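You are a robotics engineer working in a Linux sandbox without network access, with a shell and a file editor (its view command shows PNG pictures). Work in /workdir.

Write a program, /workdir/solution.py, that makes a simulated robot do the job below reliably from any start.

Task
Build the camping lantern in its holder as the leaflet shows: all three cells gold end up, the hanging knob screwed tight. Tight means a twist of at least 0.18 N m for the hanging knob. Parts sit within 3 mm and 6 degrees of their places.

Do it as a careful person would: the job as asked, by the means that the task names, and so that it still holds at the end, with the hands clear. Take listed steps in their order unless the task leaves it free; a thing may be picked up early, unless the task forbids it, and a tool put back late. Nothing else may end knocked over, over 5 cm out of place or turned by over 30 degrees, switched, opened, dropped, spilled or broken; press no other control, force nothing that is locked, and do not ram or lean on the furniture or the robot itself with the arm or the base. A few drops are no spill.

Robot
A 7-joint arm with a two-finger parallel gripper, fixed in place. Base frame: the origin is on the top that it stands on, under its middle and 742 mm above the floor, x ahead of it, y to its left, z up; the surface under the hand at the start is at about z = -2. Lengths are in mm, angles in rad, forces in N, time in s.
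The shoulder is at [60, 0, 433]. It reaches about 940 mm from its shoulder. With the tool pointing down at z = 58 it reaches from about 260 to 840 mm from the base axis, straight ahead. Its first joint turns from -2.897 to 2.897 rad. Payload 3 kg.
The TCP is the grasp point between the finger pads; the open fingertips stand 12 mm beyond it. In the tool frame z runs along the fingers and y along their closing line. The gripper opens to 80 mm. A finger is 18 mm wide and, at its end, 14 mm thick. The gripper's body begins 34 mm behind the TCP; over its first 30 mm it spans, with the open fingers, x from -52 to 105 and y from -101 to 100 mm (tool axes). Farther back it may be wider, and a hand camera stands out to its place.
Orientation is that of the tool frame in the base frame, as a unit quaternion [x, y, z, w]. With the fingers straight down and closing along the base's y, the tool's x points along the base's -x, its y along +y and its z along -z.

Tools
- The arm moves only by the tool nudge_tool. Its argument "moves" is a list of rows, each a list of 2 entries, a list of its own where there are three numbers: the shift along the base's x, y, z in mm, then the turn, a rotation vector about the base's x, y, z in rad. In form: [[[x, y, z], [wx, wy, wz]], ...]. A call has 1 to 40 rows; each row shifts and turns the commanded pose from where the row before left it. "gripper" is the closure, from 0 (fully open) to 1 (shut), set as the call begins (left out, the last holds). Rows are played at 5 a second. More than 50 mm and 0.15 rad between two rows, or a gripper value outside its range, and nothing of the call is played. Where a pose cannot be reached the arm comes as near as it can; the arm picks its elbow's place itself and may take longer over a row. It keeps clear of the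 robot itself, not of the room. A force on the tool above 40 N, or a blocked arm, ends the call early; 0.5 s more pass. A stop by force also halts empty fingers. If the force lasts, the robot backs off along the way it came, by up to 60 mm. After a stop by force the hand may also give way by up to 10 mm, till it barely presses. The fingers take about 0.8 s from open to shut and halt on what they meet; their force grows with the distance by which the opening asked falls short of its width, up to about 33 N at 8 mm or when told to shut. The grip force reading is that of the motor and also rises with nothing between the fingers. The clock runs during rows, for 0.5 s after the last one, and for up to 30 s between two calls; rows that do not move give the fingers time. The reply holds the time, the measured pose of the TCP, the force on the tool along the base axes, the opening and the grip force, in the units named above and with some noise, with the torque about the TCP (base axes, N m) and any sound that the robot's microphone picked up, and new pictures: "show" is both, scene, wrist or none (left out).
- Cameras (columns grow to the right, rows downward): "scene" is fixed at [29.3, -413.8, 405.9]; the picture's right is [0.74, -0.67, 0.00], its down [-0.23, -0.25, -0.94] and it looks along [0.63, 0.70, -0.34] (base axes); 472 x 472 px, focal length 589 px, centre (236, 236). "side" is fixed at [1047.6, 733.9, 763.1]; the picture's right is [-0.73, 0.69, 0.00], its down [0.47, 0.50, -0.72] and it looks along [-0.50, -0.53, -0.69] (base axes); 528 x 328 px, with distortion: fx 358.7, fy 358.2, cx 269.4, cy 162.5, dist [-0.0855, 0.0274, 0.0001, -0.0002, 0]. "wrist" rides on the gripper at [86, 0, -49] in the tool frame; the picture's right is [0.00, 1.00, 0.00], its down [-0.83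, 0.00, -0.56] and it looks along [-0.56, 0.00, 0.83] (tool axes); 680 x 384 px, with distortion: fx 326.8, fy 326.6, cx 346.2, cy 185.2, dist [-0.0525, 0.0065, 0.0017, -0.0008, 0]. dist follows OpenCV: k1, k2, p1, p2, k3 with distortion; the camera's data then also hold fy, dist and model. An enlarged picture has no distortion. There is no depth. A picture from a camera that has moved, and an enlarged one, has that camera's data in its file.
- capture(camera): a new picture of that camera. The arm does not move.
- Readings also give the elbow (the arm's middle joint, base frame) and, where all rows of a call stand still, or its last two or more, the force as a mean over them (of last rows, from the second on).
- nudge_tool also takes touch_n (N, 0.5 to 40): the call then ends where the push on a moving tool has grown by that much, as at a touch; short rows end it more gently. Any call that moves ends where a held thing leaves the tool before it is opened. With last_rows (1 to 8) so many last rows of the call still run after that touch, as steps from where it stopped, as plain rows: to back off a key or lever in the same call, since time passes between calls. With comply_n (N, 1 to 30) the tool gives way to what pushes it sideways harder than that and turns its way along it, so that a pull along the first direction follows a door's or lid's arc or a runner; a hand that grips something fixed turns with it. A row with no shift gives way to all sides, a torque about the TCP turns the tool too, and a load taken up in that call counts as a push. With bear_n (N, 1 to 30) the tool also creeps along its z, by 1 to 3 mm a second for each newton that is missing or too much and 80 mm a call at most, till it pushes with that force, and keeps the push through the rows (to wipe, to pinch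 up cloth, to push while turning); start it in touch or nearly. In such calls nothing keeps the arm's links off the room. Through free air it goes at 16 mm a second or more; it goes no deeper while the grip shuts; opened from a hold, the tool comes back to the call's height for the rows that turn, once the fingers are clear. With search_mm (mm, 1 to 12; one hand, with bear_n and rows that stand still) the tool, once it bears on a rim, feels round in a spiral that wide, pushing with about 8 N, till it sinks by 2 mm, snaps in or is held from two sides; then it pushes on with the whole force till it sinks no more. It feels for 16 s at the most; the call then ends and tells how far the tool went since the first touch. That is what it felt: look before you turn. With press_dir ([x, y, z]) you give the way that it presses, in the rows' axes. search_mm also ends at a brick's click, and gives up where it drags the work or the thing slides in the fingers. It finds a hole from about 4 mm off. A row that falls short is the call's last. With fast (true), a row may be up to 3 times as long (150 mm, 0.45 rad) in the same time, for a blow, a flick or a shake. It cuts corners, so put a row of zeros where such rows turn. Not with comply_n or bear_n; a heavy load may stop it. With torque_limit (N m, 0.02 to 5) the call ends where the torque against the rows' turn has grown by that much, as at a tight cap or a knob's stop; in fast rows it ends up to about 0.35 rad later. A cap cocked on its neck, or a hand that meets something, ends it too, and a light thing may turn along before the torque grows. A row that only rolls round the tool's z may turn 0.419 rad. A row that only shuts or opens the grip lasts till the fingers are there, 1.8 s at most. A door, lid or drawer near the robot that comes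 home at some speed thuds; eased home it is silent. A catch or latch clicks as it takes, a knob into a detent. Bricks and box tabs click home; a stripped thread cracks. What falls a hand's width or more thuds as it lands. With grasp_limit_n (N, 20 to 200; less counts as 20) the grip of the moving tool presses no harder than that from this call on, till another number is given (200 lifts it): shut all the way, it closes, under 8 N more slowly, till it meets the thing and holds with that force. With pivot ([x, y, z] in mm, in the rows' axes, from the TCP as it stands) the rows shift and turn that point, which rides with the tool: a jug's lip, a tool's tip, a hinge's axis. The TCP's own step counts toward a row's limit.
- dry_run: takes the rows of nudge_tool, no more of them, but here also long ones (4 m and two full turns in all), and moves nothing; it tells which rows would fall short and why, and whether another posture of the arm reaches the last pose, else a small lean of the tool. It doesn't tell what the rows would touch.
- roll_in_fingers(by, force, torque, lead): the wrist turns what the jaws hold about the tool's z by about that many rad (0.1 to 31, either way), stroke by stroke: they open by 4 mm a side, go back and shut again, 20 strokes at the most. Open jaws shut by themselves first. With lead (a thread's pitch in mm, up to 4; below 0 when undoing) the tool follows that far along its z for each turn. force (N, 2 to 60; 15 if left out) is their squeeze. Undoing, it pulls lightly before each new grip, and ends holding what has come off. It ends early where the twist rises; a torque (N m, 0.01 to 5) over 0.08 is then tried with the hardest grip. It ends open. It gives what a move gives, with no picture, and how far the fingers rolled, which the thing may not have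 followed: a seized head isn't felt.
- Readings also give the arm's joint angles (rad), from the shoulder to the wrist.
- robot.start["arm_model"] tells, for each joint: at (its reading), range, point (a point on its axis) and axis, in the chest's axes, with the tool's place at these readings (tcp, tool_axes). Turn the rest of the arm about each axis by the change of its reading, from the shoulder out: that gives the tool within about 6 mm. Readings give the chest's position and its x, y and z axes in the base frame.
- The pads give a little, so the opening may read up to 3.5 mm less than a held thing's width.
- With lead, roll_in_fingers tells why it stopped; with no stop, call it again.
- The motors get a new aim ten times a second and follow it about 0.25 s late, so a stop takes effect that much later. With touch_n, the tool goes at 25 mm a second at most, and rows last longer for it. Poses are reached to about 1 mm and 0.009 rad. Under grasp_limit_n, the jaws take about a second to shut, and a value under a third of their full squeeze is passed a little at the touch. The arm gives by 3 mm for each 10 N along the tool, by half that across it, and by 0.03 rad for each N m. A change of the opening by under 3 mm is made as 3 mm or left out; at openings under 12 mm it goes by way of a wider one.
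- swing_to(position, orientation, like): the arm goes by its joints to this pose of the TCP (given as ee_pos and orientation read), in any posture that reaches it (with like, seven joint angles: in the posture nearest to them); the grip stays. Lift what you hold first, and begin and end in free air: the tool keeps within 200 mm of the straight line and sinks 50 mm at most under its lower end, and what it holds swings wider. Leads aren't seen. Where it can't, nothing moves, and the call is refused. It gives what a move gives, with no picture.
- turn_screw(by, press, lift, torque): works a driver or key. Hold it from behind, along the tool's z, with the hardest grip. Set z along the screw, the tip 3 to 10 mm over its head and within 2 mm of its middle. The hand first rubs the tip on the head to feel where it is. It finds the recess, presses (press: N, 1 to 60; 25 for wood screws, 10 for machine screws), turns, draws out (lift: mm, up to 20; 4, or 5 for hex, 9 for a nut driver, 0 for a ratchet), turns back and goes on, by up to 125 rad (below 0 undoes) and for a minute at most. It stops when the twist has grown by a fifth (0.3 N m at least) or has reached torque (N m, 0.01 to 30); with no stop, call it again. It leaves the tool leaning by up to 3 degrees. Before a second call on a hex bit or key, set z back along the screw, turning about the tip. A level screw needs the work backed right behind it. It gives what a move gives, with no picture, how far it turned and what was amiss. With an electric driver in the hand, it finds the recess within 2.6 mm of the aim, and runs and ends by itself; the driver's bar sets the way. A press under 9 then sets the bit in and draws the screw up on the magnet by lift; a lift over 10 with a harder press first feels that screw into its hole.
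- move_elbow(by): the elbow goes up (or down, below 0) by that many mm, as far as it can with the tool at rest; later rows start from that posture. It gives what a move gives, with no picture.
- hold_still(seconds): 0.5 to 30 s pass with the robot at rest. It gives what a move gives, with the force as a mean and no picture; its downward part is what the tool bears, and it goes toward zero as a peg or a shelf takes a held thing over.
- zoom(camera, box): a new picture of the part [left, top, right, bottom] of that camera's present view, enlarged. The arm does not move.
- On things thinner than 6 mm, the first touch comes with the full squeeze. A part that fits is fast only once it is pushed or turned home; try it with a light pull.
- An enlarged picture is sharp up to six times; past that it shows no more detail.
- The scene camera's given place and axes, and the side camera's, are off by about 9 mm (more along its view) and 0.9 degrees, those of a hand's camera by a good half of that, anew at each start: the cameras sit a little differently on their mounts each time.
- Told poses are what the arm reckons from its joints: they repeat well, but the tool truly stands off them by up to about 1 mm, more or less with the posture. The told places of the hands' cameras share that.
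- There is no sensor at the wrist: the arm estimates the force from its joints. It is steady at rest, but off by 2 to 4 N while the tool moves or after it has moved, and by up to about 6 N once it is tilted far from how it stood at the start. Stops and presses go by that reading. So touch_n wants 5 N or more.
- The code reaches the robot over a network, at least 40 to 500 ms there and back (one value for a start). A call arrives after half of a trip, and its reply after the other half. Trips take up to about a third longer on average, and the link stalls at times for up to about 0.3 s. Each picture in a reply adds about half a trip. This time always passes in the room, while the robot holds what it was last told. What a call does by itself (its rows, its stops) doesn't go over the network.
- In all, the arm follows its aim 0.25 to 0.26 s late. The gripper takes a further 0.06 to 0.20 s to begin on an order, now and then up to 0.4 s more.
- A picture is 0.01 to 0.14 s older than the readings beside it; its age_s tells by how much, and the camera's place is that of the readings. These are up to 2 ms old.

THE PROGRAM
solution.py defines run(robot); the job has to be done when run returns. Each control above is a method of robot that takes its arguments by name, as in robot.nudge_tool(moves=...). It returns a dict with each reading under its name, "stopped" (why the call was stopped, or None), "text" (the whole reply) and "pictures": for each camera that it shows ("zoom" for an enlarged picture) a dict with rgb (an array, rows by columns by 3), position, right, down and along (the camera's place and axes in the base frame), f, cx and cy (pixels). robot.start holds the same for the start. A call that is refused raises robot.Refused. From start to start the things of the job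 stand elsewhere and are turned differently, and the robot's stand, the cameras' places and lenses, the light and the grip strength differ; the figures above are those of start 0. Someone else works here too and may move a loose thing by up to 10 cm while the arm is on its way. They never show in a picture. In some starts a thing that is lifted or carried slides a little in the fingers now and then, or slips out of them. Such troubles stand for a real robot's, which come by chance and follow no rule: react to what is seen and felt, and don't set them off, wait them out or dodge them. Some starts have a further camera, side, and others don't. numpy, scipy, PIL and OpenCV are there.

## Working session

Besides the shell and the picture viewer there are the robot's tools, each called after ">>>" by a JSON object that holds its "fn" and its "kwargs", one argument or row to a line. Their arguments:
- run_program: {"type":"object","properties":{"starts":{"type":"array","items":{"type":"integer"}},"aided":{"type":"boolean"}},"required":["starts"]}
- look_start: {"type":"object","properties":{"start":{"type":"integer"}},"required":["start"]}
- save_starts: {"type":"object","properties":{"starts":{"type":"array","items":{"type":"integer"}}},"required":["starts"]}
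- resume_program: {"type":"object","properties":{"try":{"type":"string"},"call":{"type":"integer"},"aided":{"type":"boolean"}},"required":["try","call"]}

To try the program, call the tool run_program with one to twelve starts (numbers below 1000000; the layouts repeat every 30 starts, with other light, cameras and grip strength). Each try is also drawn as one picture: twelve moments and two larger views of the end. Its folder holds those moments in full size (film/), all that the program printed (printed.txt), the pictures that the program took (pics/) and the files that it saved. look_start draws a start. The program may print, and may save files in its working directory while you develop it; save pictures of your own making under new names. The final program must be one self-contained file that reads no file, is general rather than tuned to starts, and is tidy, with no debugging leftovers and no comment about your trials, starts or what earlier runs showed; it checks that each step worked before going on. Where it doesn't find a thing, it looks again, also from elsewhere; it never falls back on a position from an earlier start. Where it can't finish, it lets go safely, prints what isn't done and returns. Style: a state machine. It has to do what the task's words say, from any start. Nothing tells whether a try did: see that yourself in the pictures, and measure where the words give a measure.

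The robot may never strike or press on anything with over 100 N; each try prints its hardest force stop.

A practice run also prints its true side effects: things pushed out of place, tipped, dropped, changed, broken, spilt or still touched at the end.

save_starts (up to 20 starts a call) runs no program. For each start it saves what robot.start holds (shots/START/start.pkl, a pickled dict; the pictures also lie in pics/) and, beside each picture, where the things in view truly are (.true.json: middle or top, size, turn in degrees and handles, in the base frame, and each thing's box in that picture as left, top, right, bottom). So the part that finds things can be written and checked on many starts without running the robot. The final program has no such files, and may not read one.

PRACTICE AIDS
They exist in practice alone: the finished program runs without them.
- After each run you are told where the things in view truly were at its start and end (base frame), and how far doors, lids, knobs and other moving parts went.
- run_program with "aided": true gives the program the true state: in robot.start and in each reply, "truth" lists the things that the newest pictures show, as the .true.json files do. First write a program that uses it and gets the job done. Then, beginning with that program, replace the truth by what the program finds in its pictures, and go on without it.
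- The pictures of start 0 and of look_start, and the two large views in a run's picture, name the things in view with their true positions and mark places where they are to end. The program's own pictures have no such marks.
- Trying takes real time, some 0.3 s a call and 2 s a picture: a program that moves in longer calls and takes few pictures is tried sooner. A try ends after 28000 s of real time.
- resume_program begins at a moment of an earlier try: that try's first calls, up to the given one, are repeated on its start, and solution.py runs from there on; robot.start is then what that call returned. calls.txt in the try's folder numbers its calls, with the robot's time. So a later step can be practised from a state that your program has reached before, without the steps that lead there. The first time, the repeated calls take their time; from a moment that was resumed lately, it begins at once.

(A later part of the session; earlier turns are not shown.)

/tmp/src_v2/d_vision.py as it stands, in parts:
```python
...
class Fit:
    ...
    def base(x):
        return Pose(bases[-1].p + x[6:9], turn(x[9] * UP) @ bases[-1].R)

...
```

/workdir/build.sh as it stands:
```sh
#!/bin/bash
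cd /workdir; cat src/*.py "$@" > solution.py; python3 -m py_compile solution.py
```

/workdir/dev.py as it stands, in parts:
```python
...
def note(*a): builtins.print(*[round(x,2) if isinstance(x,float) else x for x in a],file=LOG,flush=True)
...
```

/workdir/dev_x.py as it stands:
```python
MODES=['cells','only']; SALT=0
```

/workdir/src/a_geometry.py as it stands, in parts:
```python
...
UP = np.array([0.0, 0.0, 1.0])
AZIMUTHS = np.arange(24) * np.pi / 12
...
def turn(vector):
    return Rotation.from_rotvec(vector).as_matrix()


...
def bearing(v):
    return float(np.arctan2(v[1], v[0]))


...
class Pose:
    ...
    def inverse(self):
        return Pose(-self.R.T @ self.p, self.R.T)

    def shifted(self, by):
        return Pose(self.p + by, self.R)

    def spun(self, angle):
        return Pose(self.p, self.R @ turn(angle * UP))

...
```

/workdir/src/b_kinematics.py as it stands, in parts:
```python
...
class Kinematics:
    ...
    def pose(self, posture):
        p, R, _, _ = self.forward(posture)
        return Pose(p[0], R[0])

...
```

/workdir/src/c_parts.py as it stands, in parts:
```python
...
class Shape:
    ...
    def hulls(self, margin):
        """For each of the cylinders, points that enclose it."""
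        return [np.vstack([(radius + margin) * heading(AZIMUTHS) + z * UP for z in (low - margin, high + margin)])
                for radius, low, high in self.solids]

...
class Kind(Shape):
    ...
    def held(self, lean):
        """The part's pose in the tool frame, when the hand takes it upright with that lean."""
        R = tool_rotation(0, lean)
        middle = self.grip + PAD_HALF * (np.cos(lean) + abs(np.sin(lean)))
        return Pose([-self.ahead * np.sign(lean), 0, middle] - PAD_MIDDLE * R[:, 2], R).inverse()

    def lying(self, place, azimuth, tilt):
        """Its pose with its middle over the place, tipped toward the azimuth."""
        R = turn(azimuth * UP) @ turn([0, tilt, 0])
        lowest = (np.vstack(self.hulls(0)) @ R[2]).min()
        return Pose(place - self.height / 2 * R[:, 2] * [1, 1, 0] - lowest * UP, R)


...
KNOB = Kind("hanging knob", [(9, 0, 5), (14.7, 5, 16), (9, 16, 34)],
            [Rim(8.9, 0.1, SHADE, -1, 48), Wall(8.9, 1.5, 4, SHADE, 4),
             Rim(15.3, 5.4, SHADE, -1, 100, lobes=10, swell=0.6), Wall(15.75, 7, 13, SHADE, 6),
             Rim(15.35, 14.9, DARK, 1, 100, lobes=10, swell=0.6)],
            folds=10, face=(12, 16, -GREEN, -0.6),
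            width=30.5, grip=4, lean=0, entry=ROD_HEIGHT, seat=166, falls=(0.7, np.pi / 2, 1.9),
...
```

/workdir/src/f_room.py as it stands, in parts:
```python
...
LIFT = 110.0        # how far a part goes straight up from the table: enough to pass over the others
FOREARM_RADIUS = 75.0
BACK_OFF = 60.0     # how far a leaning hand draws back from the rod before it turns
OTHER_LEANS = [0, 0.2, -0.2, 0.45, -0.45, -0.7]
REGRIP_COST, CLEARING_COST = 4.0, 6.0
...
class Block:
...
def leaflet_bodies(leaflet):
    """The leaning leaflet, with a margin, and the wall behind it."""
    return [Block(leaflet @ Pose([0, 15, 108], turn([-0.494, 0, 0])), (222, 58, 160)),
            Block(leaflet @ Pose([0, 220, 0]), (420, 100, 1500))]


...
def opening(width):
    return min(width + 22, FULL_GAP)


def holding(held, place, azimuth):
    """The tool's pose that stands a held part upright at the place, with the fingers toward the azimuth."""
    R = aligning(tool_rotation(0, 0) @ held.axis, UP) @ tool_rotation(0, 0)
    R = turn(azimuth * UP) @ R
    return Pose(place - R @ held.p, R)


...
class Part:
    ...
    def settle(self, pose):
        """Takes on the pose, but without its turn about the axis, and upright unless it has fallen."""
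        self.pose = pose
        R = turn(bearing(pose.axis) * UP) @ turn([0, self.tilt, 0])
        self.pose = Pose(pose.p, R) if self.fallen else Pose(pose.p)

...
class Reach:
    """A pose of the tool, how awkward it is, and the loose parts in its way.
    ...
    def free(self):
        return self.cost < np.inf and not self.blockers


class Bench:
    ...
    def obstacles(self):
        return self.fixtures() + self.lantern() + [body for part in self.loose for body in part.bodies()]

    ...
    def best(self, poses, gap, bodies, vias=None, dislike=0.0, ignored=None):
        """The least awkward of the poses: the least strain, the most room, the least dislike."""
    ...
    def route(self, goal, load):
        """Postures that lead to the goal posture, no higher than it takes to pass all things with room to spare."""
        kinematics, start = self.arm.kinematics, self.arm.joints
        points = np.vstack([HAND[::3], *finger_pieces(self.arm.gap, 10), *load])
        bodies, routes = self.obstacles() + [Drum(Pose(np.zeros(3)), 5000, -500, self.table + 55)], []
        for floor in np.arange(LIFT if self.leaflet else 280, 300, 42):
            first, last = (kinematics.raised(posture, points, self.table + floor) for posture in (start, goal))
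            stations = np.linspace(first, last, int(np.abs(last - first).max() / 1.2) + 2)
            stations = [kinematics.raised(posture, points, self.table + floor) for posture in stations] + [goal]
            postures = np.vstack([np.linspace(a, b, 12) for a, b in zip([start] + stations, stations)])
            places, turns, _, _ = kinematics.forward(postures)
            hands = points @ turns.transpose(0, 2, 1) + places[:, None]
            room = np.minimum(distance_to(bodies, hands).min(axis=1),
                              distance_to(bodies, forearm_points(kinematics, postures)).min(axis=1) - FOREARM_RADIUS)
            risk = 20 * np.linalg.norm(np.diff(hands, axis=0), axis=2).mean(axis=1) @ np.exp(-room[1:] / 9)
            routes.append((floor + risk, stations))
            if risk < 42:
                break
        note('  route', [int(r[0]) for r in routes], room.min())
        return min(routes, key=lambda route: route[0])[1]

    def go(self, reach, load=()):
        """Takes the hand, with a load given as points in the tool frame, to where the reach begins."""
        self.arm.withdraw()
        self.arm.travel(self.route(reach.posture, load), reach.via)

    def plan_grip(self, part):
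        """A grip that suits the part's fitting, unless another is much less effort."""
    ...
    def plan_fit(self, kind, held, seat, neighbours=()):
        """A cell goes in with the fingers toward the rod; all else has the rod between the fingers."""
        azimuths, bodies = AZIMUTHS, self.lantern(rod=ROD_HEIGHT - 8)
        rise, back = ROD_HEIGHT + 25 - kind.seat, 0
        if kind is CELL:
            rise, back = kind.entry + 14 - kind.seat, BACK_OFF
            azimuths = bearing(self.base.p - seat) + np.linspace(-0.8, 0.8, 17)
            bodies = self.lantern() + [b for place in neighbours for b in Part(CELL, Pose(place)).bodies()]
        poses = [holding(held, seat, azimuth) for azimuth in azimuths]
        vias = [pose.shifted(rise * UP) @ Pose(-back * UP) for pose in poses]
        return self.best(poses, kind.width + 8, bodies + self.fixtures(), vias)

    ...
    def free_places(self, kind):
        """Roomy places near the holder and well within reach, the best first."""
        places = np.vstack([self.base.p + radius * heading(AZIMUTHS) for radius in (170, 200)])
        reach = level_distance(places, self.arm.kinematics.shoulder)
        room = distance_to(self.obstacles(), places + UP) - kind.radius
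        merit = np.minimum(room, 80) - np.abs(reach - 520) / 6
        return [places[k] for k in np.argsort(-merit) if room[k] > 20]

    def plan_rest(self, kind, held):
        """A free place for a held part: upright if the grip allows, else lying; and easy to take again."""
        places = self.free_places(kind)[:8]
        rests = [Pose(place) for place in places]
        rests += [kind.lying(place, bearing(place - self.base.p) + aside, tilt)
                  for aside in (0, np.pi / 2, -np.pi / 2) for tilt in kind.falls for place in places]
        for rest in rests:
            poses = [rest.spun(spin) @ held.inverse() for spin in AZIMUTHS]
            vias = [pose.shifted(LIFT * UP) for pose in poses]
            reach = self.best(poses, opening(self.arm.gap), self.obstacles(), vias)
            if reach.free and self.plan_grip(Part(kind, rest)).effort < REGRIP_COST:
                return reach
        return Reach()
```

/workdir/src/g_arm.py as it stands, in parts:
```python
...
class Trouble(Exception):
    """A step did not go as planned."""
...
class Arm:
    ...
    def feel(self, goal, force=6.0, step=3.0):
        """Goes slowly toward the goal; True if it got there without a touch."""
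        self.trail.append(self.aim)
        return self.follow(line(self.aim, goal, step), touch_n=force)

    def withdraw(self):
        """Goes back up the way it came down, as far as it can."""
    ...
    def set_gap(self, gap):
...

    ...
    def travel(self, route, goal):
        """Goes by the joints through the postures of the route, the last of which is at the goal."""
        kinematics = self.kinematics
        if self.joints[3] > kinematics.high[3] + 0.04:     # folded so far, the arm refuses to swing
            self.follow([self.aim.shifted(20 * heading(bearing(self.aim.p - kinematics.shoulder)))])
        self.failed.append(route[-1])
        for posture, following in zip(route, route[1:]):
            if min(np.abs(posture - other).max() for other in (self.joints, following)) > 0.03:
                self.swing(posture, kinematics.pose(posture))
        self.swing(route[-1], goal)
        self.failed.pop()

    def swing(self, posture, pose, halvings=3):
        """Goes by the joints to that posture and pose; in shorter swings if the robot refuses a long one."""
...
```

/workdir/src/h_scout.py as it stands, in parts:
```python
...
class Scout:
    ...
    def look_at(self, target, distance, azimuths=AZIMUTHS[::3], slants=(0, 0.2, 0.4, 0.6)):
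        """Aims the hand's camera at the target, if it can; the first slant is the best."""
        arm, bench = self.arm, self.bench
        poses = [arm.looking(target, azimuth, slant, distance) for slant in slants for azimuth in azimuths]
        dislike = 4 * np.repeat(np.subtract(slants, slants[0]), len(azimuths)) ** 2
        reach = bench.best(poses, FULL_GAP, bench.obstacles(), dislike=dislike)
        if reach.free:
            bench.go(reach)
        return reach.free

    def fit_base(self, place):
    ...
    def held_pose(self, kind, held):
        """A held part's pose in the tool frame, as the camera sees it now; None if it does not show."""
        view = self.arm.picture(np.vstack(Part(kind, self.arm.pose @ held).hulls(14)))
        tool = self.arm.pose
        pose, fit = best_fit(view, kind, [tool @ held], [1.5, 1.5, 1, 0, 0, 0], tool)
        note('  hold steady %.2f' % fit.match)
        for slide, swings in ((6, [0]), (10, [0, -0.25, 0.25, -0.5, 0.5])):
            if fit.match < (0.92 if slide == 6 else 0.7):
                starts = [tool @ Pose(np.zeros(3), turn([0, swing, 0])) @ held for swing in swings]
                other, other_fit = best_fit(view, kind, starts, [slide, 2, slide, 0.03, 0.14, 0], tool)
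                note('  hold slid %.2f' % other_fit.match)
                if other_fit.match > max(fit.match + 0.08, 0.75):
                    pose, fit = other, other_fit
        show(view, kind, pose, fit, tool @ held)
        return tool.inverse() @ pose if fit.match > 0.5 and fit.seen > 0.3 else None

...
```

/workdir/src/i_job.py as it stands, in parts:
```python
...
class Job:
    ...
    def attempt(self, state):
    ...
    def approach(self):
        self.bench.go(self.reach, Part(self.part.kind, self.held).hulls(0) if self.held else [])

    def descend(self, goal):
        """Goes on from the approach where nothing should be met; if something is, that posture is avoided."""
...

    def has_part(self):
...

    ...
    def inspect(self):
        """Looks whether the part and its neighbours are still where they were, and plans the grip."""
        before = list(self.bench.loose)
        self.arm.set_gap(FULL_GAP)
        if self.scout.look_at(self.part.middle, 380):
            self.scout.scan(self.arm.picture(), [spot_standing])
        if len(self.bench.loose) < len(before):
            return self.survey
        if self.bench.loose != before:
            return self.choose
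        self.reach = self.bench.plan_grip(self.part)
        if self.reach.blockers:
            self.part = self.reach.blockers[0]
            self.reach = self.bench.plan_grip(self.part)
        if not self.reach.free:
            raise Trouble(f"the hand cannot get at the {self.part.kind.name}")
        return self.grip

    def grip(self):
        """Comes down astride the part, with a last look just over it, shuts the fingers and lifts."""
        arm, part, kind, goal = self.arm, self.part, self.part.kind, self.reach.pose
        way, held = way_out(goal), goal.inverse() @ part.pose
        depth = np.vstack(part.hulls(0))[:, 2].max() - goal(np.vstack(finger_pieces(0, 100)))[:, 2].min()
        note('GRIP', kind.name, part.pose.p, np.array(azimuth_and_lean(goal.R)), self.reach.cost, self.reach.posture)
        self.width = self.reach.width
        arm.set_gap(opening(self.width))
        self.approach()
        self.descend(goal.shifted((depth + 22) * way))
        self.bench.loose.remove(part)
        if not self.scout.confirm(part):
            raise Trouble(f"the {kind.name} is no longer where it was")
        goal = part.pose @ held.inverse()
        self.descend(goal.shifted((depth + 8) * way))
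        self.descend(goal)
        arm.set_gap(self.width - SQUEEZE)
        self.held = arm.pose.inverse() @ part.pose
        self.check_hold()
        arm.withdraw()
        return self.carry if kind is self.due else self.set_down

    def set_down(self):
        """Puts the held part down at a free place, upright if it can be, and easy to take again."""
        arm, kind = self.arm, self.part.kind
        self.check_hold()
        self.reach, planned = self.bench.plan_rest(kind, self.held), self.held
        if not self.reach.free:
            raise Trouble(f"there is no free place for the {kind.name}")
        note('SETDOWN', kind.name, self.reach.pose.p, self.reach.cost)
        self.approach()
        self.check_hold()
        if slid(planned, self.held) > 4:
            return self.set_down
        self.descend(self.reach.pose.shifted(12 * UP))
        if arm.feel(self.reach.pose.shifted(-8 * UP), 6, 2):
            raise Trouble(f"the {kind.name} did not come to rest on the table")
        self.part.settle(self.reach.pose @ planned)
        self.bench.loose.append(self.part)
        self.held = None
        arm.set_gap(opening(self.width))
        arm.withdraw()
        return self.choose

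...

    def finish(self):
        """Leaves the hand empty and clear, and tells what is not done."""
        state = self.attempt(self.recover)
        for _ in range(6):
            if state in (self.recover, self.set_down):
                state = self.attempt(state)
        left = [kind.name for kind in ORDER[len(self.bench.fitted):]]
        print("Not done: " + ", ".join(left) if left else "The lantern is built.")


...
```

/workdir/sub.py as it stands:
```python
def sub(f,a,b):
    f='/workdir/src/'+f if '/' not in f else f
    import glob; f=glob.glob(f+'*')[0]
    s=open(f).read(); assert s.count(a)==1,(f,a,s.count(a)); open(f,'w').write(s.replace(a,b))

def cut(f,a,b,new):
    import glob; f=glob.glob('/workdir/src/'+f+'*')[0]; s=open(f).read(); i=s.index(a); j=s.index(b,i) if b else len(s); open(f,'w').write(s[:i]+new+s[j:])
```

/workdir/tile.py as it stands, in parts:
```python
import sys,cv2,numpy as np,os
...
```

```bash
cd /workdir; cat > e1.py <<'E'
from sub import *
sub('f_','''    """The leaning leaflet, with a margin, and the wall behind it."""
    return [Block(leaflet @ Pose([0, 15, 108], turn([-0.494, 0, 0])), (222, 58, 160)),
            Block(leaflet @ Pose([0, 220, 0]), (420, 100, 1500))]''','''    """The leaning leaflet, with a margin, and the wall behind it, whose place is less sure farther aside."""
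    return [Block(leaflet @ Pose([0, 15, 108], turn([-0.494, 0, 0])), (222, 58, 160)),
            Block(leaflet @ Pose([0, 1120, 0]), (420, 1000, 1500)),
            Block(leaflet @ Pose([0, 1200, 0]), (2000, 1000, 1500))]''')
sub('f_','''        """Postures that lead to the goal posture, no higher than it takes to pass all things with room to spare."""''','''        """Postures that lead to the goal posture, no higher than it takes to pass all things; or None."""''')
sub('f_','''            routes.append((floor + risk, stations))
            if risk < 42:
                break
        note('  route', [int(r[0]) for r in routes], room.min())
        return min(routes, key=lambda route: route[0])[1]

    def go(self, reach, load=()):
        """Takes the hand, with a load given as points in the tool frame, to where the reach begins."""
        self.arm.withdraw()
        self.arm.travel(self.route(reach.posture, load), reach.via)
''','''            if room.min() > min(room[0], room[-1], 0) - 5:
                routes.append((floor + risk, stations))
            if routes and risk < 42:
                break
        note('  route', [int(r[0]) for r in routes], room.min())
        return min(routes, key=lambda route: route[0])[1] if routes else None

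    def go(self, reach, load=()):
        """Takes the hand and its load (points in the tool frame) to where the reach begins, if a way is free."""
        self.arm.withdraw()
        route = self.route(reach.posture, load)
        self.arm.failed.append(reach.posture)
        if route:
            self.arm.travel(route, reach.via)
            self.arm.failed.pop()
        return route is not None
''')
sub('g_','''        self.failed.append(route[-1])
''','')
sub('g_','''        self.swing(route[-1], goal)
        self.failed.pop()
''','''        self.swing(route[-1], goal)
''')
sub('h_','''        if reach.free:
            bench.go(reach)
        return reach.free
''','''        return reach.free and bench.go(reach)
''')
sub('i_','''        self.bench.go(self.reach, Part(self.part.kind, self.held).hulls(0) if self.held else [])
''','''        if not self.bench.go(self.reach, Part(self.part.kind, self.held).hulls(0) if self.held else []):
            raise Trouble("the arm has no free way")
''')
sub('f_','''        poses = [holding(held, seat, azimuth) for azimuth in azimuths]
        vias = [pose.shifted(rise * UP) @ Pose(-back * UP) for pose in poses]
''','''        poses = [holding(held, seat + HOVER * UP * (kind is KNOB), azimuth) for azimuth in azimuths]
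        vias = [pose.shifted(rise * UP) @ Pose(-back * UP) for pose in poses]
''')
sub('f_','''BACK_OFF = 60.0 ''','''HOVER = 5.0         # how far over its rest a part is planned for, where the fingertips come as low as it
BACK_OFF = 60.0 ''')
cut('f_','    def plan_rest(self, kind, held):',None,'''    def plan_rest(self, kind, held):
        """A free place for a held part: upright if the grip allows, else fallen; if it can be, easy to take again."""
        places, plan = self.free_places(kind)[:8], Reach()
        rests = [Pose(place) for place in places]
        rests += [kind.lying(place, bearing(place - self.base.p) + aside, tilt)
                  for aside in (0, np.pi / 2, -np.pi / 2) for tilt in kind.falls for place in places]
        for rest in rests + [kind.lying(place, 0, np.pi) for place in places]:
            poses = [rest.shifted(HOVER * UP).spun(spin) @ held.inverse() for spin in AZIMUTHS]
            reach = self.best(poses, opening(self.arm.gap), self.obstacles(), [p.shifted(LIFT * UP) for p in poses])
            if reach.free and self.plan_grip(Part(kind, rest)).effort < REGRIP_COST:
                return reach
            plan = plan if plan.free else reach
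        return plan

''')
sub('i_','''        self.descend(self.reach.pose.shifted(12 * UP))
        if arm.feel(self.reach.pose.shifted(-8 * UP), 6, 2):
            raise Trouble(f"the {kind.name} did not come to rest on the table")
        self.part.settle(self.reach.pose @ planned)
''','''        rest = self.reach.pose.shifted(-HOVER * UP)
        self.descend(rest.shifted(12 * UP))
        if arm.feel(rest.shifted(-8 * UP), 6, 2):
            raise Trouble(f"the {kind.name} did not come to rest on the table")
        self.part.settle(rest @ planned)
''')
sub('i_','''        self.approach()
        self.descend(self.reach.pose)
        if self.tight:''','''        self.approach()
        self.descend(self.reach.pose.shifted(-HOVER * UP))
        if self.tight:''')
sub('i_','''        if not self.reach.free:
            raise Trouble(f"the hand cannot get at the {self.part.kind.name}")''','''        if not self.reach.free:
            self.troubles += 2
            raise Trouble(f"the hand cannot get at the {self.part.kind.name}")''')
sub('i_','''    def finish(self):
        """Leaves the hand empty and clear, and tells what is not done."""
        state = self.attempt(self.recover)
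        for _ in range(6):
            if state in (self.recover, self.set_down):
                state = self.attempt(state)
''','''    def let_go(self):
        """The last resort: lowers the held part till it rests on whatever is under it."""
        self.arm.feel(self.arm.aim.shifted((self.bench.table - self.arm.aim.p[2]) * UP))
        self.held = None
        self.arm.set_gap(opening(self.width))
        self.arm.withdraw()

    def finish(self):
        """Leaves the hand empty and clear, and tells what is not done."""
        state = self.attempt(self.recover)
        for _ in range(6):
            if state in (self.recover, self.set_down):
                state = self.attempt(state)
        if self.has_part():
            self.attempt(self.let_go)
''')
E
python3 e1.py && : > dev_x.py && ./build.sh dev.py dev_x.py && python3 -c "import solution" && echo ok
```

```text
ok
```

>>> {"fn": "run_program", "kwargs": {
  "starts": [30,31,32,33,34,35,38,43,44,46,48,50]
}}

```text
start 30: the program ran to its end; ended at 606 s after 263 calls; force stops 0; side effects: none; picture: runs/023_start30/film.png
truly, at the start (base frame, mm): large cell middle [377.0, 231.0, 16.0], turned -133.0 degrees; large cell middle [693.0, 408.0, 16.0], turned -146.0 degrees; large cell middle [786.0, 293.0, 16.0], turned 38.0 degrees; lamp deck middle [819.0, 400.0, 36.0], turned -56.0 degrees; diffuser tube middle [586.0, 15.0, 24.0], turned -30.0 degrees; lantern globe middle [710.0, 133.0, 26.0], turned 167.0 degrees; lantern hood middle [462.0, -50.0, 1.0], turned 159.0 degrees; hanging knob middle [325.0, 154.0, 8.0], turned -39.0 degrees; lantern base middle [602.0, 216.0, 84.0], turned -140.0 degrees; lantern leaflet middle [879.0, 22.0, 124.0], turned -147.0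 degrees
truly, at the end (base frame, mm): large cell middle [588.0, 232.0, 36.0], turned -15.0 degrees; large cell middle [596.0, 196.0, 36.0], turned -29.0 degrees; large cell middle [623.0, 220.0, 36.0], turned 138.0 degrees; lamp deck middle [602.0, 215.0, 90.0], turned 177.0 degrees; diffuser tube middle [601.0, 215.0, 100.0], turned -15.0 degrees; lantern globe middle [602.0, 215.0, 102.0], turned -177.0 degrees; lantern hood middle [602.0, 216.0, 147.0], turned -170.0 degrees; hanging knob middle [602.0, 216.0, 174.0], turned -88.0 degrees; lantern base middle [602.0, 216.0, 84.0], turned -139.0 degrees
The lantern is built.

start 31: the program ran to its end; ended at 621 s after 280 calls; force stops 0; side effects: none; picture: runs/023_start31/film.png
truly, at the start (base frame, mm): large cell middle [632.0, 253.0, 19.0], turned -58.0 degrees; large cell middle [622.0, 53.0, 19.0], turned -33.0 degrees; large cell middle [675.0, 43.0, 19.0], turned -165.0 degrees; lamp deck middle [820.0, 171.0, 40.0], turned 81.0 degrees; diffuser tube middle [552.0, 48.0, 28.0], turned -33.0 degrees; lantern globe middle [495.0, 266.0, 29.0], turned -128.0 degrees; lantern hood middle [230.0, 268.0, 4.0], turned -18.0 degrees; hanging knob middle [382.0, 235.0, 11.0], turned -47.0 degrees
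truly, at the end (base frame, mm): large cell middle [546.0, 124.0, 39.0], turned -89.0 degrees; large cell middle [530.0, 157.0, 39.0], turned 48.0 degrees; large cell middle [510.0, 126.0, 39.0], turned 92.0 degrees; lamp deck middle [528.0, 135.0, 94.0], turned 79.0 degrees; diffuser tube middle [528.0, 134.0, 104.0], turned -19.0 degrees; lantern globe middle [528.0, 135.0, 105.0], turned -145.0 degrees; lantern hood middle [528.0, 135.0, 150.0], turned -67.0 degrees; hanging knob middle [529.0, 135.0, 177.0], turned -95.0 degrees; lantern base middle [529.0, 135.0, 88.0], turned 178.0 degrees; lantern leaflet middle [467.0, -156.0, 127.0], turned 169.0 degrees
grip: the way up ended early (stopped in row 7: the held thing left the tool; the commanded pose is now the measured one)
The lantern is built.

start 32: the program ran to its end; ended at 570 s after 257 calls; force stops 0; side effects: none; picture: runs/023_start32/film.png
truly, at the start (base frame, mm): large cell middle [196.0, 682.0, 21.0], turned 105.0 degrees; large cell middle [339.0, 747.0, 21.0], turned 67.0 degrees; large cell middle [248.0, 652.0, 21.0], turned -103.0 degrees; lamp deck middle [161.0, 835.0, 41.0], turned 91.0 degrees; diffuser tube middle [127.0, 698.0, 29.0], turned 27.0 degrees; lantern globe middle [245.0, 457.0, 31.0], turned 172.0 degrees; lantern hood middle [73.0, 366.0, 6.0], turned -154.0 degrees; hanging knob middle [-32.0, 509.0, 13.0], turned -145.0 degrees; lantern base middle [116.0, 537.0, 89.0], turned -130.0 degrees
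truly, at the end (base frame, mm): large cell middle [100.0, 551.0, 41.0], turned -127.0 degrees; large cell middle [136.0, 543.0, 41.0], turned 141.0 degrees; large cell middle [112.0, 515.0, 41.0], turned -133.0 degrees; lamp deck middle [115.0, 536.0, 95.0], turned -60.0 degrees; diffuser tube middle [114.0, 537.0, 105.0], turned 26.0 degrees; lantern globe middle [115.0, 536.0, 107.0], turned -174.0 degrees; lantern hood middle [115.0, 536.0, 152.0], turned -155.0 degrees; hanging knob middle [116.0, 537.0, 179.0], turned 147.0 degrees; lantern base middle [116.0, 537.0, 89.0], turned -131.0 degrees; lantern leaflet middle [420.0, 406.0, 129.0], turned -128.0 degrees
The lantern is built.

start 33: the program ran to its end; ended at 614 s after 288 calls; force stops 0; side effects: none; picture: runs/023_start33/film.png
truly, at the start (base frame, mm): large cell middle [544.0, 86.0, 23.0], turned -95.0 degrees; large cell middle [337.0, 177.0, 23.0], turned -60.0 degrees; large cell middle [443.0, 272.0, 23.0], turned -149.0 degrees; lamp deck middle [343.0, 449.0, 43.0], turned 85.0 degrees; diffuser tube middle [653.0, 56.0, 32.0], turned -111.0 degrees; lantern globe middle [345.0, 297.0, 33.0], turned 58.0 degrees; lantern hood middle [717.0, 317.0, 8.0], turned 110.0 degrees; hanging knob middle [808.0, 81.0, 15.0], turned -104.0 degrees; lantern base middle [557.0, 225.0, 92.0], turned -2.0 degrees
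truly, at the end (base frame, mm): large cell middle [557.0, 205.0, 43.0], turned -46.0 degrees; large cell middle [540.0, 237.0, 43.0], turned 120.0 degrees; large cell middle [577.0, 234.0, 43.0], turned -93.0 degrees; lamp deck middle [558.0, 225.0, 97.0], turned 54.0 degrees; diffuser tube middle [558.0, 225.0, 108.0], turned -97.0 degrees; lantern globe middle [558.0, 225.0, 109.0], turned 25.0 degrees; lantern hood middle [557.0, 225.0, 154.0], turned 110.0 degrees; hanging knob middle [557.0, 225.0, 181.0], turned -121.0 degrees; lantern base middle [557.0, 225.0, 92.0], turned -3.0 degrees; lantern leaflet middle [644.0, 497.0, 131.0], turned -3.0 degrees
The lantern is built.

start 34: the program ran to its end; ended at 684 s after 288 calls; force stops 0; side effects: none; picture: runs/023_start34/film.png
truly, at the start (base frame, mm): large cell middle [452.0, 15.0, 22.0], turned -114.0 degrees; large cell middle [358.0, 24.0, 22.0], turned -145.0 degrees; large cell middle [333.0, 216.0, 22.0], turned -24.0 degrees; lamp deck middle [228.0, 178.0, 42.0], turned 71.0 degrees; diffuser tube middle [340.0, 330.0, 31.0], turned 123.0 degrees; lantern globe middle [652.0, 195.0, 32.0], turned -125.0 degrees; lantern hood middle [849.0, 217.0, 7.0], turned 91.0 degrees; hanging knob middle [584.0, 57.0, 14.0], turned -128.0 degrees; lantern leaflet middle [480.0, 504.0, 130.0], turned 2.0 degrees; lantern base middle [506.0, 192.0, 91.0], turned -2.0 degrees
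truly, at the end (base frame, mm): large cell middle [488.0, 203.0, 42.0], turned 70.0 degrees; large cell middle [505.0, 171.0, 42.0], turned 157.0 degrees; large cell middle [524.0, 201.0, 42.0], turned -54.0 degrees; lamp deck middle [507.0, 191.0, 96.0], turned -78.0 degrees; diffuser tube middle [507.0, 191.0, 107.0], turned 94.0 degrees; lantern globe middle [506.0, 190.0, 108.0], turned -124.0 degrees; lantern hood middle [506.0, 192.0, 153.0], turned -133.0 degrees; hanging knob middle [506.0, 191.0, 180.0], turned -156.0 degrees; lantern base middle [506.0, 191.0, 91.0], turned -1.0 degrees; lantern leaflet middle [480.0, 504.0, 130.0], turned 2.0 degrees
grip: the cell is no longer where it was
The lantern is built.

start 35: the program ran to its end; ended at 612 s after 276 calls; force stops 0; side effects: none; picture: runs/023_start35/film.png
truly, at the start (base frame, mm): large cell middle [610.0, -145.0, 22.0], turned -52.0 degrees; large cell middle [521.0, -361.0, 22.0], turned 85.0 degrees; large cell middle [640.0, -310.0, 22.0], turned -125.0 degrees; lamp deck middle [713.0, -430.0, 43.0], turned -102.0 degrees; diffuser tube middle [619.0, 24.0, 31.0], turned -147.0 degrees; lantern globe middle [421.0, 109.0, 32.0], turned 1.0 degrees; lantern hood middle [439.0, -306.0, 7.0], turned 136.0 degrees; hanging knob middle [419.0, -18.0, 14.0], turned 86.0 degrees; lantern leaflet middle [376.0, -478.0, 130.0], turned 134.0 degrees; lantern base middle [526.0, -209.0, 91.0], turned 137.0 degrees
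truly, at the end (base frame, mm): large cell middle [532.0, -229.0, 42.0], turned -125.0 degrees; large cell middle [505.0, -204.0, 42.0], turned -59.0 degrees; large cell middle [539.0, -194.0, 42.0], turned 30.0 degrees; lamp deck middle [526.0, -209.0, 97.0], turned -86.0 degrees; diffuser tube middle [527.0, -209.0, 107.0], turned -176.0 degrees; lantern globe middle [527.0, -210.0, 108.0], turned -42.0 degrees; lantern hood middle [526.0, -209.0, 153.0], turned 152.0 degrees; hanging knob middle [526.0, -209.0, 180.0], turned 38.0 degrees; lantern base middle [526.0, -209.0, 91.0], turned 138.0 degrees; lantern leaflet middle [376.0, -478.0, 130.0], turned 134.0 degrees
grip: the lamp deck is no longer where it was
The lantern is built.

start 38: the program ran to its end; ended at 731 s after 330 calls; force stops 0; side effects: none; picture: runs/023_start38/film.png
truly, at the start (base frame, mm): large cell middle [251.0, 625.0, 18.0], turned 18.0 degrees; large cell middle [512.0, 550.0, 18.0], turned 131.0 degrees; large cell middle [470.0, 403.0, 18.0], turned -174.0 degrees; lamp deck middle [305.0, 742.0, 38.0], turned 150.0 degrees; diffuser tube middle [195.0, 611.0, 26.0], turned -144.0 degrees; lantern globe middle [354.0, 318.0, 28.0], turned -154.0 degrees; lantern hood middle [209.0, 372.0, 3.0], turned -66.0 degrees; hanging knob middle [173.0, 538.0, 10.0], turned -70.0 degrees; lantern base middle [328.0, 463.0, 86.0], turned -142.0 degrees
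truly, at the end (base frame, mm): large cell middle [314.0, 479.0, 38.0], turned 140.0 degrees; large cell middle [321.0, 443.0, 38.0], turned 56.0 degrees; large cell middle [349.0, 466.0, 38.0], turned 133.0 degrees; lamp deck middle [328.0, 463.0, 92.0], turned 144.0 degrees; diffuser tube middle [327.0, 463.0, 102.0], turned -158.0 degrees; lantern globe middle [327.0, 463.0, 104.0], turned -124.0 degrees; lantern hood middle [328.0, 463.0, 149.0], turned -75.0 degrees; hanging knob middle [328.0, 463.0, 176.0], turned -125.0 degrees; lantern base middle [328.0, 463.0, 86.0], turned -141.0 degrees
grip: the cell is no longer where it was
grip: the way up ended early (stopped in row 6: the held thing left the tool; the commanded pose is now the measured one)
The lantern is built.

start 43: the program ran to its end; ended at 716 s after 310 calls; force stops 0; side effects: none; picture: runs/023_start43/film.png
truly, at the start (base frame, mm): large cell middle [428.0, 369.0, 17.0], turned 94.0 degrees; large cell middle [310.0, 209.0, 17.0], turned -87.0 degrees; large cell middle [299.0, 273.0, 17.0], turned -29.0 degrees; lamp deck middle [339.0, 102.0, 38.0], turned 165.0 degrees; diffuser tube middle [740.0, 156.0, 26.0], turned 146.0 degrees; lantern globe middle [580.0, 373.0, 27.0], turned 80.0 degrees; lantern hood middle [747.0, 256.0, 2.0], turned -111.0 degrees; hanging knob middle [595.0, 151.0, 9.0], turned -86.0 degrees
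truly, at the end (base frame, mm): large cell middle [473.0, 231.0, 37.0], turned 12.0 degrees; large cell middle [486.0, 265.0, 37.0], turned -171.0 degrees; large cell middle [451.0, 260.0, 37.0], turned 87.0 degrees; lamp deck middle [470.0, 252.0, 92.0], turned -44.0 degrees; diffuser tube middle [470.0, 251.0, 102.0], turned 178.0 degrees; lantern globe middle [470.0, 252.0, 103.0], turned 81.0 degrees; lantern hood middle [470.0, 252.0, 148.0], turned -95.0 degrees; hanging knob middle [470.0, 252.0, 175.0], turned -139.0 degrees; lantern base middle [470.0, 252.0, 86.0], turned 8.0 degrees; lantern leaflet middle [511.0, 563.0, 125.0], turned 9.0 degrees
grip: the cell is no longer where it was
The lantern is built.

start 44: the program ran to its end; ended at 686 s after 285 calls; force stops 0; side effects: none; picture: runs/023_start44/film.png
truly, at the start (base frame, mm): large cell middle [415.0, 598.0, 16.0], turned 61.0 degrees; large cell middle [539.0, 685.0, 16.0], turned 164.0 degrees; large cell middle [496.0, 444.0, 16.0], turned 177.0 degrees; lamp deck middle [590.0, 574.0, 36.0], turned -3.0 degrees; diffuser tube middle [363.0, 687.0, 25.0], turned -32.0 degrees; lantern globe middle [153.0, 435.0, 26.0], turned -159.0 degrees; lantern hood middle [217.0, 296.0, 1.0], turned -23.0 degrees; hanging knob middle [62.0, 528.0, 8.0], turned 29.0 degrees; lantern base middle [338.0, 494.0, 85.0], turned -140.0 degrees
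truly, at the end (base frame, mm): large cell middle [331.0, 474.0, 36.0], turned 15.0 degrees; large cell middle [359.0, 498.0, 36.0], turned -95.0 degrees; large cell middle [325.0, 510.0, 36.0], turned -159.0 degrees; lamp deck middle [338.0, 494.0, 90.0], turned -2.0 degrees; diffuser tube middle [338.0, 495.0, 101.0], turned -45.0 degrees; lantern globe middle [339.0, 494.0, 102.0], turned -173.0 degrees; lantern hood middle [338.0, 494.0, 147.0], turned -22.0 degrees; hanging knob middle [338.0, 494.0, 174.0], turned -35.0 degrees; lantern base middle [338.0, 494.0, 85.0], turned -139.0 degrees
The lantern is built.

start 46: the program ran to its end; ended at 570 s after 272 calls; force stops 0; side effects: none; picture: runs/023_start46/film.png
truly, at the start (base frame, mm): large cell middle [560.0, 242.0, 24.0], turned -57.0 degrees; large cell middle [674.0, 258.0, 24.0], turned 50.0 degrees; large cell middle [651.0, 82.0, 24.0], turned 161.0 degrees; lamp deck middle [893.0, 22.0, 44.0], turned 150.0 degrees; diffuser tube middle [288.0, 149.0, 33.0], turned 155.0 degrees; lantern globe middle [533.0, -5.0, 34.0], turned -105.0 degrees; lantern hood middle [334.0, 23.0, 9.0], turned -167.0 degrees; hanging knob middle [214.0, 234.0, 16.0], turned -74.0 degrees; lantern base middle [495.0, 124.0, 93.0], turned 180.0 degrees
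truly, at the end (base frame, mm): large cell middle [513.0, 114.0, 44.0], turned -122.0 degrees; large cell middle [495.0, 146.0, 44.0], turned 173.0 degrees; large cell middle [477.0, 113.0, 44.0], turned 55.0 degrees; lamp deck middle [494.0, 124.0, 98.0], turned 15.0 degrees; diffuser tube middle [494.0, 124.0, 109.0], turned -80.0 degrees; lantern globe middle [494.0, 124.0, 110.0], turned -93.0 degrees; lantern hood middle [495.0, 124.0, 155.0], turned 149.0 degrees; hanging knob middle [495.0, 124.0, 182.0], turned -154.0 degrees; lantern base middle [495.0, 124.0, 93.0], turned -180.0 degrees
The lantern is built.

start 48: the program ran to its end; ended at 602 s after 252 calls; force stops 1, the hardest at 46 N; side effects: none; picture: runs/023_start48/film.png
truly, at the start (base frame, mm): large cell middle [258.0, 658.0, 21.0], turned 111.0 degrees; large cell middle [367.0, 626.0, 21.0], turned -35.0 degrees; large cell middle [368.0, 478.0, 21.0], turned -128.0 degrees; lamp deck middle [435.0, 674.0, 42.0], turned -144.0 degrees; diffuser tube middle [169.0, 597.0, 30.0], turned -11.0 degrees; lantern globe middle [16.0, 588.0, 31.0], turned 24.0 degrees; lantern hood middle [51.0, 322.0, 6.0], turned -25.0 degrees; hanging knob middle [42.0, 471.0, 13.0], turned -149.0 degrees; lantern leaflet middle [503.0, 319.0, 129.0], turned -135.0 degrees; lantern base middle [222.0, 513.0, 90.0], turned -139.0 degrees
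truly, at the end (base frame, mm): large cell middle [242.0, 517.0, 41.0], turned 154.0 degrees; large cell middle [207.0, 529.0, 41.0], turned 152.0 degrees; large cell middle [215.0, 493.0, 41.0], turned 108.0 degrees; lamp deck middle [222.0, 513.0, 96.0], turned -128.0 degrees; diffuser tube middle [222.0, 513.0, 106.0], turned -10.0 degrees; lantern globe middle [222.0, 513.0, 107.0], turned -5.0 degrees; lantern hood middle [221.0, 513.0, 152.0], turned -39.0 degrees; hanging knob middle [222.0, 513.0, 179.0], turned 146.0 degrees; lantern base middle [222.0, 513.0, 90.0], turned -138.0 degrees
The lantern is built.

start 50: the program ran to its end; ended at 685 s after 308 calls; force stops 0; side effects: none; picture: runs/023_start50/film.png
truly, at the start (base frame, mm): large cell middle [384.0, 236.0, 18.0], turned -59.0 degrees; large cell middle [749.0, 362.0, 18.0], turned -63.0 degrees; large cell middle [728.0, 201.0, 18.0], turned -123.0 degrees; lamp deck middle [564.0, 373.0, 39.0], turned 25.0 degrees; diffuser tube middle [335.0, 48.0, 27.0], turned -144.0 degrees; lantern globe middle [412.0, 109.0, 28.0], turned -66.0 degrees; lantern hood middle [660.0, 111.0, 3.0], turned -171.0 degrees; hanging knob middle [241.0, 140.0, 10.0], turned 113.0 degrees; lantern leaflet middle [608.0, -95.0, 126.0], turned -175.0 degrees; lantern base middle [595.0, 229.0, 87.0], turned -179.0 degrees
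truly, at the end (base frame, mm): large cell middle [613.0, 218.0, 38.0], turned 128.0 degrees; large cell middle [577.0, 217.0, 38.0], turned -113.0 degrees; large cell middle [594.0, 250.0, 38.0], turned 7.0 degrees; lamp deck middle [595.0, 228.0, 93.0], turned 11.0 degrees; diffuser tube middle [594.0, 228.0, 103.0], turned 7.0 degrees; lantern globe middle [595.0, 228.0, 104.0], turned -65.0 degrees; lantern hood middle [595.0, 229.0, 149.0], turned -170.0 degrees; hanging knob middle [595.0, 229.0, 176.0], turned 41.0 degrees; lantern base middle [595.0, 229.0, 87.0], turned -178.0 degrees
grip: the cell is no longer where it was
carry: it found no way there; nothing moved
The lantern is built.
```

```bash
cd /workdir; cp -r src /tmp/src_v3; grep -B4 -A6 'passed its limit' runs/023_start48/log.txt | cut -c1-170; grep -B12 -A3 'TROUBLE it found' runs/023_start50/log.txt | cut -c1-230; grep -H 'leant' runs/023_*/log.txt | cut -c1-200 | head; for s in 30 31 32 33 34 35 38 43 44 46 48 50; do echo $s $(grep -E 'hold' runs/023_start$s/log.txt | sed 's/  hold steady 0/|/; s/  hold slid 0/>/; s/  hold steady /|/' | tr -d '\n'); done
```

```text
  hold steady 0.80
  hold slid 0.80
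  see 62 cell [216.17 493.9   64.5 ] d(fwd,left,up) [-0.18 -0.09 -0.01] tilt [0.03 0.01] m0.80 w0.55 s0.76
   #63 nudge 3 {'touch_n': 7} t91 [217.1 488.3 102. ] F [-0.4  0.6  1.3] g 25.1  
   #64 nudge 18 {'touch_n': 6} t95 [217.  488.7  65.9] F [-1.7 -2.   1. ] g 25.1  stops so far: 1, the hardest at 46 N | stopped in row 18: the force on the tool passed i
  DOWN cell [-0.69  0.3   2.83]
STATE release
   #65 nudge 2 {'gripper': 0.58125} t97 [217.1 488.6  65.9] F [-0.9 -1.5  0.2] g 33.1  stops so far: 1, the hardest at 46 N
   #66 nudge 4  t98 [217.2 488.3 121.4] F [-0.6 -0.7 -0.4] g 33.1  stops so far: 1, the hardest at 46 N
STATE verify
  see 67 cell [216.24 493.98  17.17] d(fwd,left,up) [0.   0.22 0.19] tilt [0. 0.] m0.60 w0.00 s1.00
  see 260 hanging knob [242.02 140.37  -6.42] d(fwd,left,up) [-0.03 -0.23  0.23] tilt [0.03 0.1 ] m0.81 w0.53 s0.53
   #261 nudge 8  t447 [307.  139.8 120.8] F [-2.1  1.6 -2.8] g 30.4  
STATE carry
FIT hanging knob 1.88 0 [ 0.4   0.42  0.    2.1  -0.01  0.62 -1.69]
  route [504, 277, 392, 895, 973] 5.26
   #262 swing_to REFUSED it found no way there; nothing moved [ 0.17  0.29  0.03  2.85 -1.38  0.01 -1.56] [-0.55  0.12  0.85  2.95 -0.69  0.15 -2.16]
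   #263 swing 0  t449 [324.  153.7 145.9] F [-1.2  0.6 -0.8] g 30.4 dq0.02 
   #264 swing_to REFUSED it found no way there; nothing moved [-0.17  0.2   0.41  2.9  -1.04  0.07 -1.85] [-0.55  0.12  0.85  2.95 -0.69  0.15 -2.16]
   #265 swing 0  t451 [329.8 151.8 155.7] F [0.1 1.8 0.2] g 30.4 dq0.01 
   #266 swing_to REFUSED it found no way there; nothing moved [-0.36  0.16  0.62  2.92 -0.88  0.11 -2.  ] [-0.55  0.12  0.85  2.95 -0.69  0.15 -2.16]
   #267 swing 0  t452 [331.3 148.8 159.4] F [ 0.9  1.  -0.5] g 30.4 dq0.03 
   #268 swing_to REFUSED it found no way there; nothing moved [-0.43  0.13  0.72  2.94 -0.76  0.13 -2.09] [-0.55  0.12  0.85  2.95 -0.69  0.15 -2.16]
TROUBLE it found no way there; nothing moved
STATE recover
STATE set_down
  hold steady 0.77
30 STATE find_holder|.99|1.00|.98|.99|.98|.98|.93|.99|.98|.92>.92|.83>.84|1.00|.92>.93|.90>.90|.99|.97|.82>.83|.95|.97|.74>.70|.89>.89
31 STATE find_holder|.81>.81|.90>.89|.95|.87>.85|.93|1.00|.98|.92>.91|.94|.95|.98|.98|.67>.68>.68|.89>.88|.89>.88|.80>.83|1.00|1.00|.92>.92|.94|.97|.71>.77|.83>.83
32 STATE find_holder|.91>.94|.96|.85>.85|.99|1.00|.99|.97|.98|.99|.90>.91|.81>.81|.96|.96|.93|.64>.81|.99|.97|.84>.86|.95|.97|.76>.68|.86>.86
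33 STATE find_holder|.97|.94|.85>.85|1.00|.98|.94|.94|.96|1.00|.96|.95|.94|.98|.88>.88|.99|.66>.71>.66|.64>.72>.72|1.00|.87>.87|.71>.82|.85>.85|.86>.88|.94|.97|.80>.71|.73>.75
34 STATE find_holder|.96|.98|.90>.91|.98|.94|.97|.93|.95|.96|.93|.95|.80>.81|.74>.77|.68>.74>.76|.91>.91|.97|.92>.91|.97|.97|.85>.84|.81>.82
35 STATE find_holder|.97|.91>.91|.80>.81|.96|1.00|.97|.99|.93|.95|.98|.98|.77>.77|.95|.93|1.00|.96|.85>.85|.94|.96|.76>.71|.85>.88
38 STATE find_holder|.94|.93|.79>.79|.95|1.00|.97|1.00|.96|.92|.97|.97|.90>.90|.56>.54>.60|.89>.90|.96|.87>.89|.83>.83|.98|.92>.92|.92|.94|.68>.75>.76|.50>.83|.84>.78|.68>.74>.80|.52>.79|.82>.77|.80>.79|.74>.78
43 STATE find_holder|.93|.94|.82>.81|.95|.42>.99|.94|.93|1.00|.99|1.00|.98|.99|.95|.98|.93|.77>.77|.94|.91>.89|.90>.89|.83>.83|.75>.75|.98|1.00|.78>.79|.87>.87
44 STATE find_holder|.95|.94|.84>.83|.99|.91>.93|.99|.84>.90|.86>.83|.95|.98|.90>.91|.92|.96|.83>.83|.89>.88|.89>.89|.91>.91|.84>.84|.97|.89>.89|.91>.93|.96|.34>.74>.74|.82>.82
46 STATE find_holder|.97|.92|.87>.87|.94|.99|.92|.99|.95|.92>.92|.83>.84|.80>.80|.75>.80|.89>.89|.83>.85|1.00|.47>.95|.97|.75>.75|.93|.95|.82>.82|.81>.80
48 STATE find_holder|.97|.90>.90|.80>.80|.93|.98|.95|.90>.92|.91>.94|.91>.91|.98|.85>.85|.65>.69>.73|.94|.89>.89|.91>.91|.99|.84>.83|.93|.97|.77>.76|.83>.83
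50 STATE find_holder|.98|1.00|.92|.93|.96|.99|.99|.98|.98|.98|.98|.80>.81|.90>.90|.91>.91|.69>.71>.71|.96|.91>.91|.96|1.00|.81>.71|.77>.80|.86>.88|.80>.60|.87>.86
```

```bash
cd /workdir; for s in 31 32 33 38 43 44 46; do echo == $s; awk '/hold steady/{a=$3; st=last} /^STATE/{last=$2} /hold slid/{b=$3} /^  see/{ if(a!="" && a<0.72) print st,a,b,$0; a=""}' runs/023_start$s/log.txt | sed 's/  */ /g' | cut -c1-190; done; grep -v '^   #' runs/023_start38/log.txt | grep -A60 'CHOOSE hanging' | grep -E 'STATE|FIT|GRIP|SETDOWN|see' | head -30 | sed 's/  */ /g' | cut -c1-170
```

```text
== 31
insert 0.67 0.68 see 166 lamp deck [527.8 134.25 59.91] d(fwd,left,up) [-0.23 -0.25 0.03] tilt [-0.03 -1.84] m0.67 w0.24 s0.96
grip 0.71 0.77 see 259 hanging knob [382.64 233.33 -6.46] d(fwd,left,up) [ 0.79 -1.18 0.76] tilt [-0.01 0.1 ] m0.71 w0.24 s0.58
== 32
grip 0.64 0.81 see 185 globe [245.86 455.52 -0.11] d(fwd,left,up) [ 0.45 -0.64 4.66] tilt [-0.64 0.02] m0.81 w0.64 s0.50
== 33
carry 0.66 0.66 see 191 diffuser tube [557.61 225.87 198.92] d(fwd,left,up) [-0.16 -0.08 0.03] tilt [-0.12 -0.01] m0.66 w0.04 s0.78
insert 0.64 0.72 see 194 diffuser tube [557.93 225.93 157.82] d(fwd,left,up) [-0.12 0.05 0.31] tilt [-0.11 0.01] m0.64 w0.04 s0.78
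insert 0.71 0.82 see 220 globe [557.48 225.51 91.62] d(fwd,left,up) [ 0. -0.02 -3.96] tilt [-0.37 0.02] m0.82 w0.68 s0.68
== 38
insert 0.56 0.60 see 180 lamp deck [329.32 463.37 51.06] d(fwd,left,up) [ 0.59 0.36 -3.65] tilt [0.12 0.3 ] m0.56 w0.12 s0.94
grip 0.68 0.76 see 270 hanging knob [159.2 536.61 1.35] d(fwd,left,up) [-14.72 -1.01 8.22] tilt [ 5.77 -1.24] m0.76 w0.74 s0.52
set_down 0.50 0.83 see 272 hanging knob [170.58 537.96 104.77] d(fwd,left,up) [12.17 1.14 -6.49] tilt [ 3.3 -0.07] m0.83 w0.53 s0.60
grip 0.68 0.80 see 289 hanging knob [124.57 507.17 1.31] d(fwd,left,up) [-14.6 -1.07 8.06] tilt [ 7.22 -0.9 ] m0.80 w0.81 s0.55
set_down 0.52 0.79 see 291 hanging knob [132.27 512.55 106.36] d(fwd,left,up) [ 9.98 0.85 -4.92] tilt [4.94 0.03] m0.79 w0.65 s0.57
== 43
carry 0.42 0.99 see 104 cell [523. 277.1 101.76] d(fwd,left,up) [-0.43 0.13 -3.7 ] tilt [0.29 0.18] m0.99 w0.97 s0.79
== 44
grip 0.34 0.74 see 263 hanging knob [ 62.88 526.72 -8.24] d(fwd,left,up) [-0.33 -0.66 -0.26] tilt [-0.03 -0.16] m0.34 w0.23 s0.59
== 46
carry 0.47 0.95 see 198 globe [495.45 124.63 192.45] d(fwd,left,up) [ 0.22 -0.12 -5.96] tilt [ 0.17 -0.1 ] m0.95 w0.85 s0.82
STATE inspect
STATE grip
GRIP hanging knob [173.28 538.09 -6.79] [-0. 0.] 0.13 [ 1.38 0.58 -0.02 2.18 0.02 0.38 1.35]
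 see 266 hanging knob [174.01 537.7 -7.06] d(fwd,left,up) [ 0.73 -0.39 -0.27] tilt [0. 0.] m0.97 w0.93 s1.00
 see 270 hanging knob [159.2 536.61 1.35] d(fwd,left,up) [-14.72 -1.01 8.22] tilt [ 5.77 -1.24] m0.76 w0.74 s0.52
STATE carry
FIT hanging knob inf 0 None
STATE set_down
 see 272 hanging knob [170.58 537.96 104.77] d(fwd,left,up) [12.17 1.14 -6.49] tilt [ 3.3 -0.07] m0.83 w0.53 s0.60
SETDOWN hanging knob [136.23 515.28 12.78] 0.07
 see 274 hanging knob [134.38 515.55 108.36] d(fwd,left,up) [-0.07 0.24 -0.16] tilt [ 0.16 -0.29] m0.84 w0.56 s0.58
STATE choose
STATE inspect
STATE grip
GRIP hanging knob [136.16 515.61 -6.79] [0.52 0. ] 0.09 [ 1.44 0.53 -0.01 2.28 0.02 0.33 0.89]
 see 285 hanging knob [136.85 515.63 -7.09] d(fwd,left,up) [ 0.62 -0.33 -0.3 ] tilt [0. 0.] m0.90 w0.91 s1.00
 see 289 hanging knob [124.57 507.17 1.31] d(fwd,left,up) [-14.6 -1.07 8.06] tilt [ 7.22 -0.9 ] m0.80 w0.81 s0.55
STATE carry
FIT hanging knob inf 0 None
STATE set_down
 see 291 hanging knob [132.27 512.55 106.36] d(fwd,left,up) [ 9.98 0.85 -4.92] tilt [4.94 0.03] m0.79 w0.65 s0.57
SETDOWN hanging knob [138.05 516.84 11.43] 0.08
 see 293 hanging knob [134.84 514.83 108.21] d(fwd,left,up) [ 0.17 -0.09 -0.07] tilt [0.23 1.03] m0.82 w0.71 s0.56
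STATE choose
STATE inspect
STATE grip
GRIP hanging knob [139.03 517.21 -6.79] [0.26 0. ] 0.09 [ 1.44 0.54 -0.02 2.27 0.02 0.33 1.14]
 see 305 hanging knob [139.83 516.85 -6.76] d(fwd,left,up) [ 0.68 -0.55 0.03] tilt [0. 0.] m0.98 w0.94 s1.00
 see 309 hanging knob [140.19 516.76 -6.96] d(fwd,left,up) [ 0.46 0.11 -0.13] tilt [0. 0.03] m0.80 w0.73 s0.63
STATE carry
```

```bash
cd /workdir; python3 tile.py /tmp/a.png 3 520 runs/023_start38/m270.jpg runs/023_start38/m272.jpg runs/023_start38/m309.jpg runs/023_start44/m263.jpg runs/023_start32/m185.jpg runs/023_start38/m180.jpg; cat t_edges.py
```

```text
from lib import *
def edge_report(kind,entries,spread=[1.5,1.5,1,0,0,0],use='prior'):
    ims=[]
    for run,e in entries:
        v=unpack(e['view']); pose,fit=best_fit(v,kind,[Pose(*e[use])],spread)
        t=Trace(v,kind,v.pose.inverse()@pose,1.5); off,st=t.peaks()
        print(run,e['n'],'m%.2f'%fit.match,(pose.p-e[use][0]),' '.join('%d:%+.2f/%.1f'%(k,np.median(off[t.number==k])/t.scale,np.median(st[t.number==k])) for k in np.unique(t.number)))
        ims.append(draw(bgr(v),v,kind,pose))
    return ims
def shown(run,name=None,ns=None):
    return [(run,e) for e in pickle.load(open(f'/workdir/runs/{run}/data.pkl','rb'))['shown'] if (name is None or e['name']==name) and (ns is None or e['n'] in ns)]
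if __name__=='__main__':
    KNOB.edges[:]=[Rim(15.3, 5.4, SHADE, -1, 100, lobes=10, swell=0.6),Rim(15.35, 14.9, DARK, 1, 100, lobes=10, swell=0.6),Rim(9,0,SHADE,-1,48),Wall(9,1.5,4,SHADE,4),Wall(15.4,7,13,SHADE,6)]
    E=shown('020_start3',KNOB.name,(256,260,264,266,268,296,300,304,311))
    held=Pose(*E[1][1]['tool']).inverse()@Pose(*E[1][1]['prior'])
    for r,e in E[2:5]: P=Pose(*e['tool'])@held; e['prior']=(P.p,P.R)
    E[-1][1]['prior']=E[-1][1]['pose']
    tile(edge_report(KNOB,E),'/tmp/o.jpg',3,520)
```

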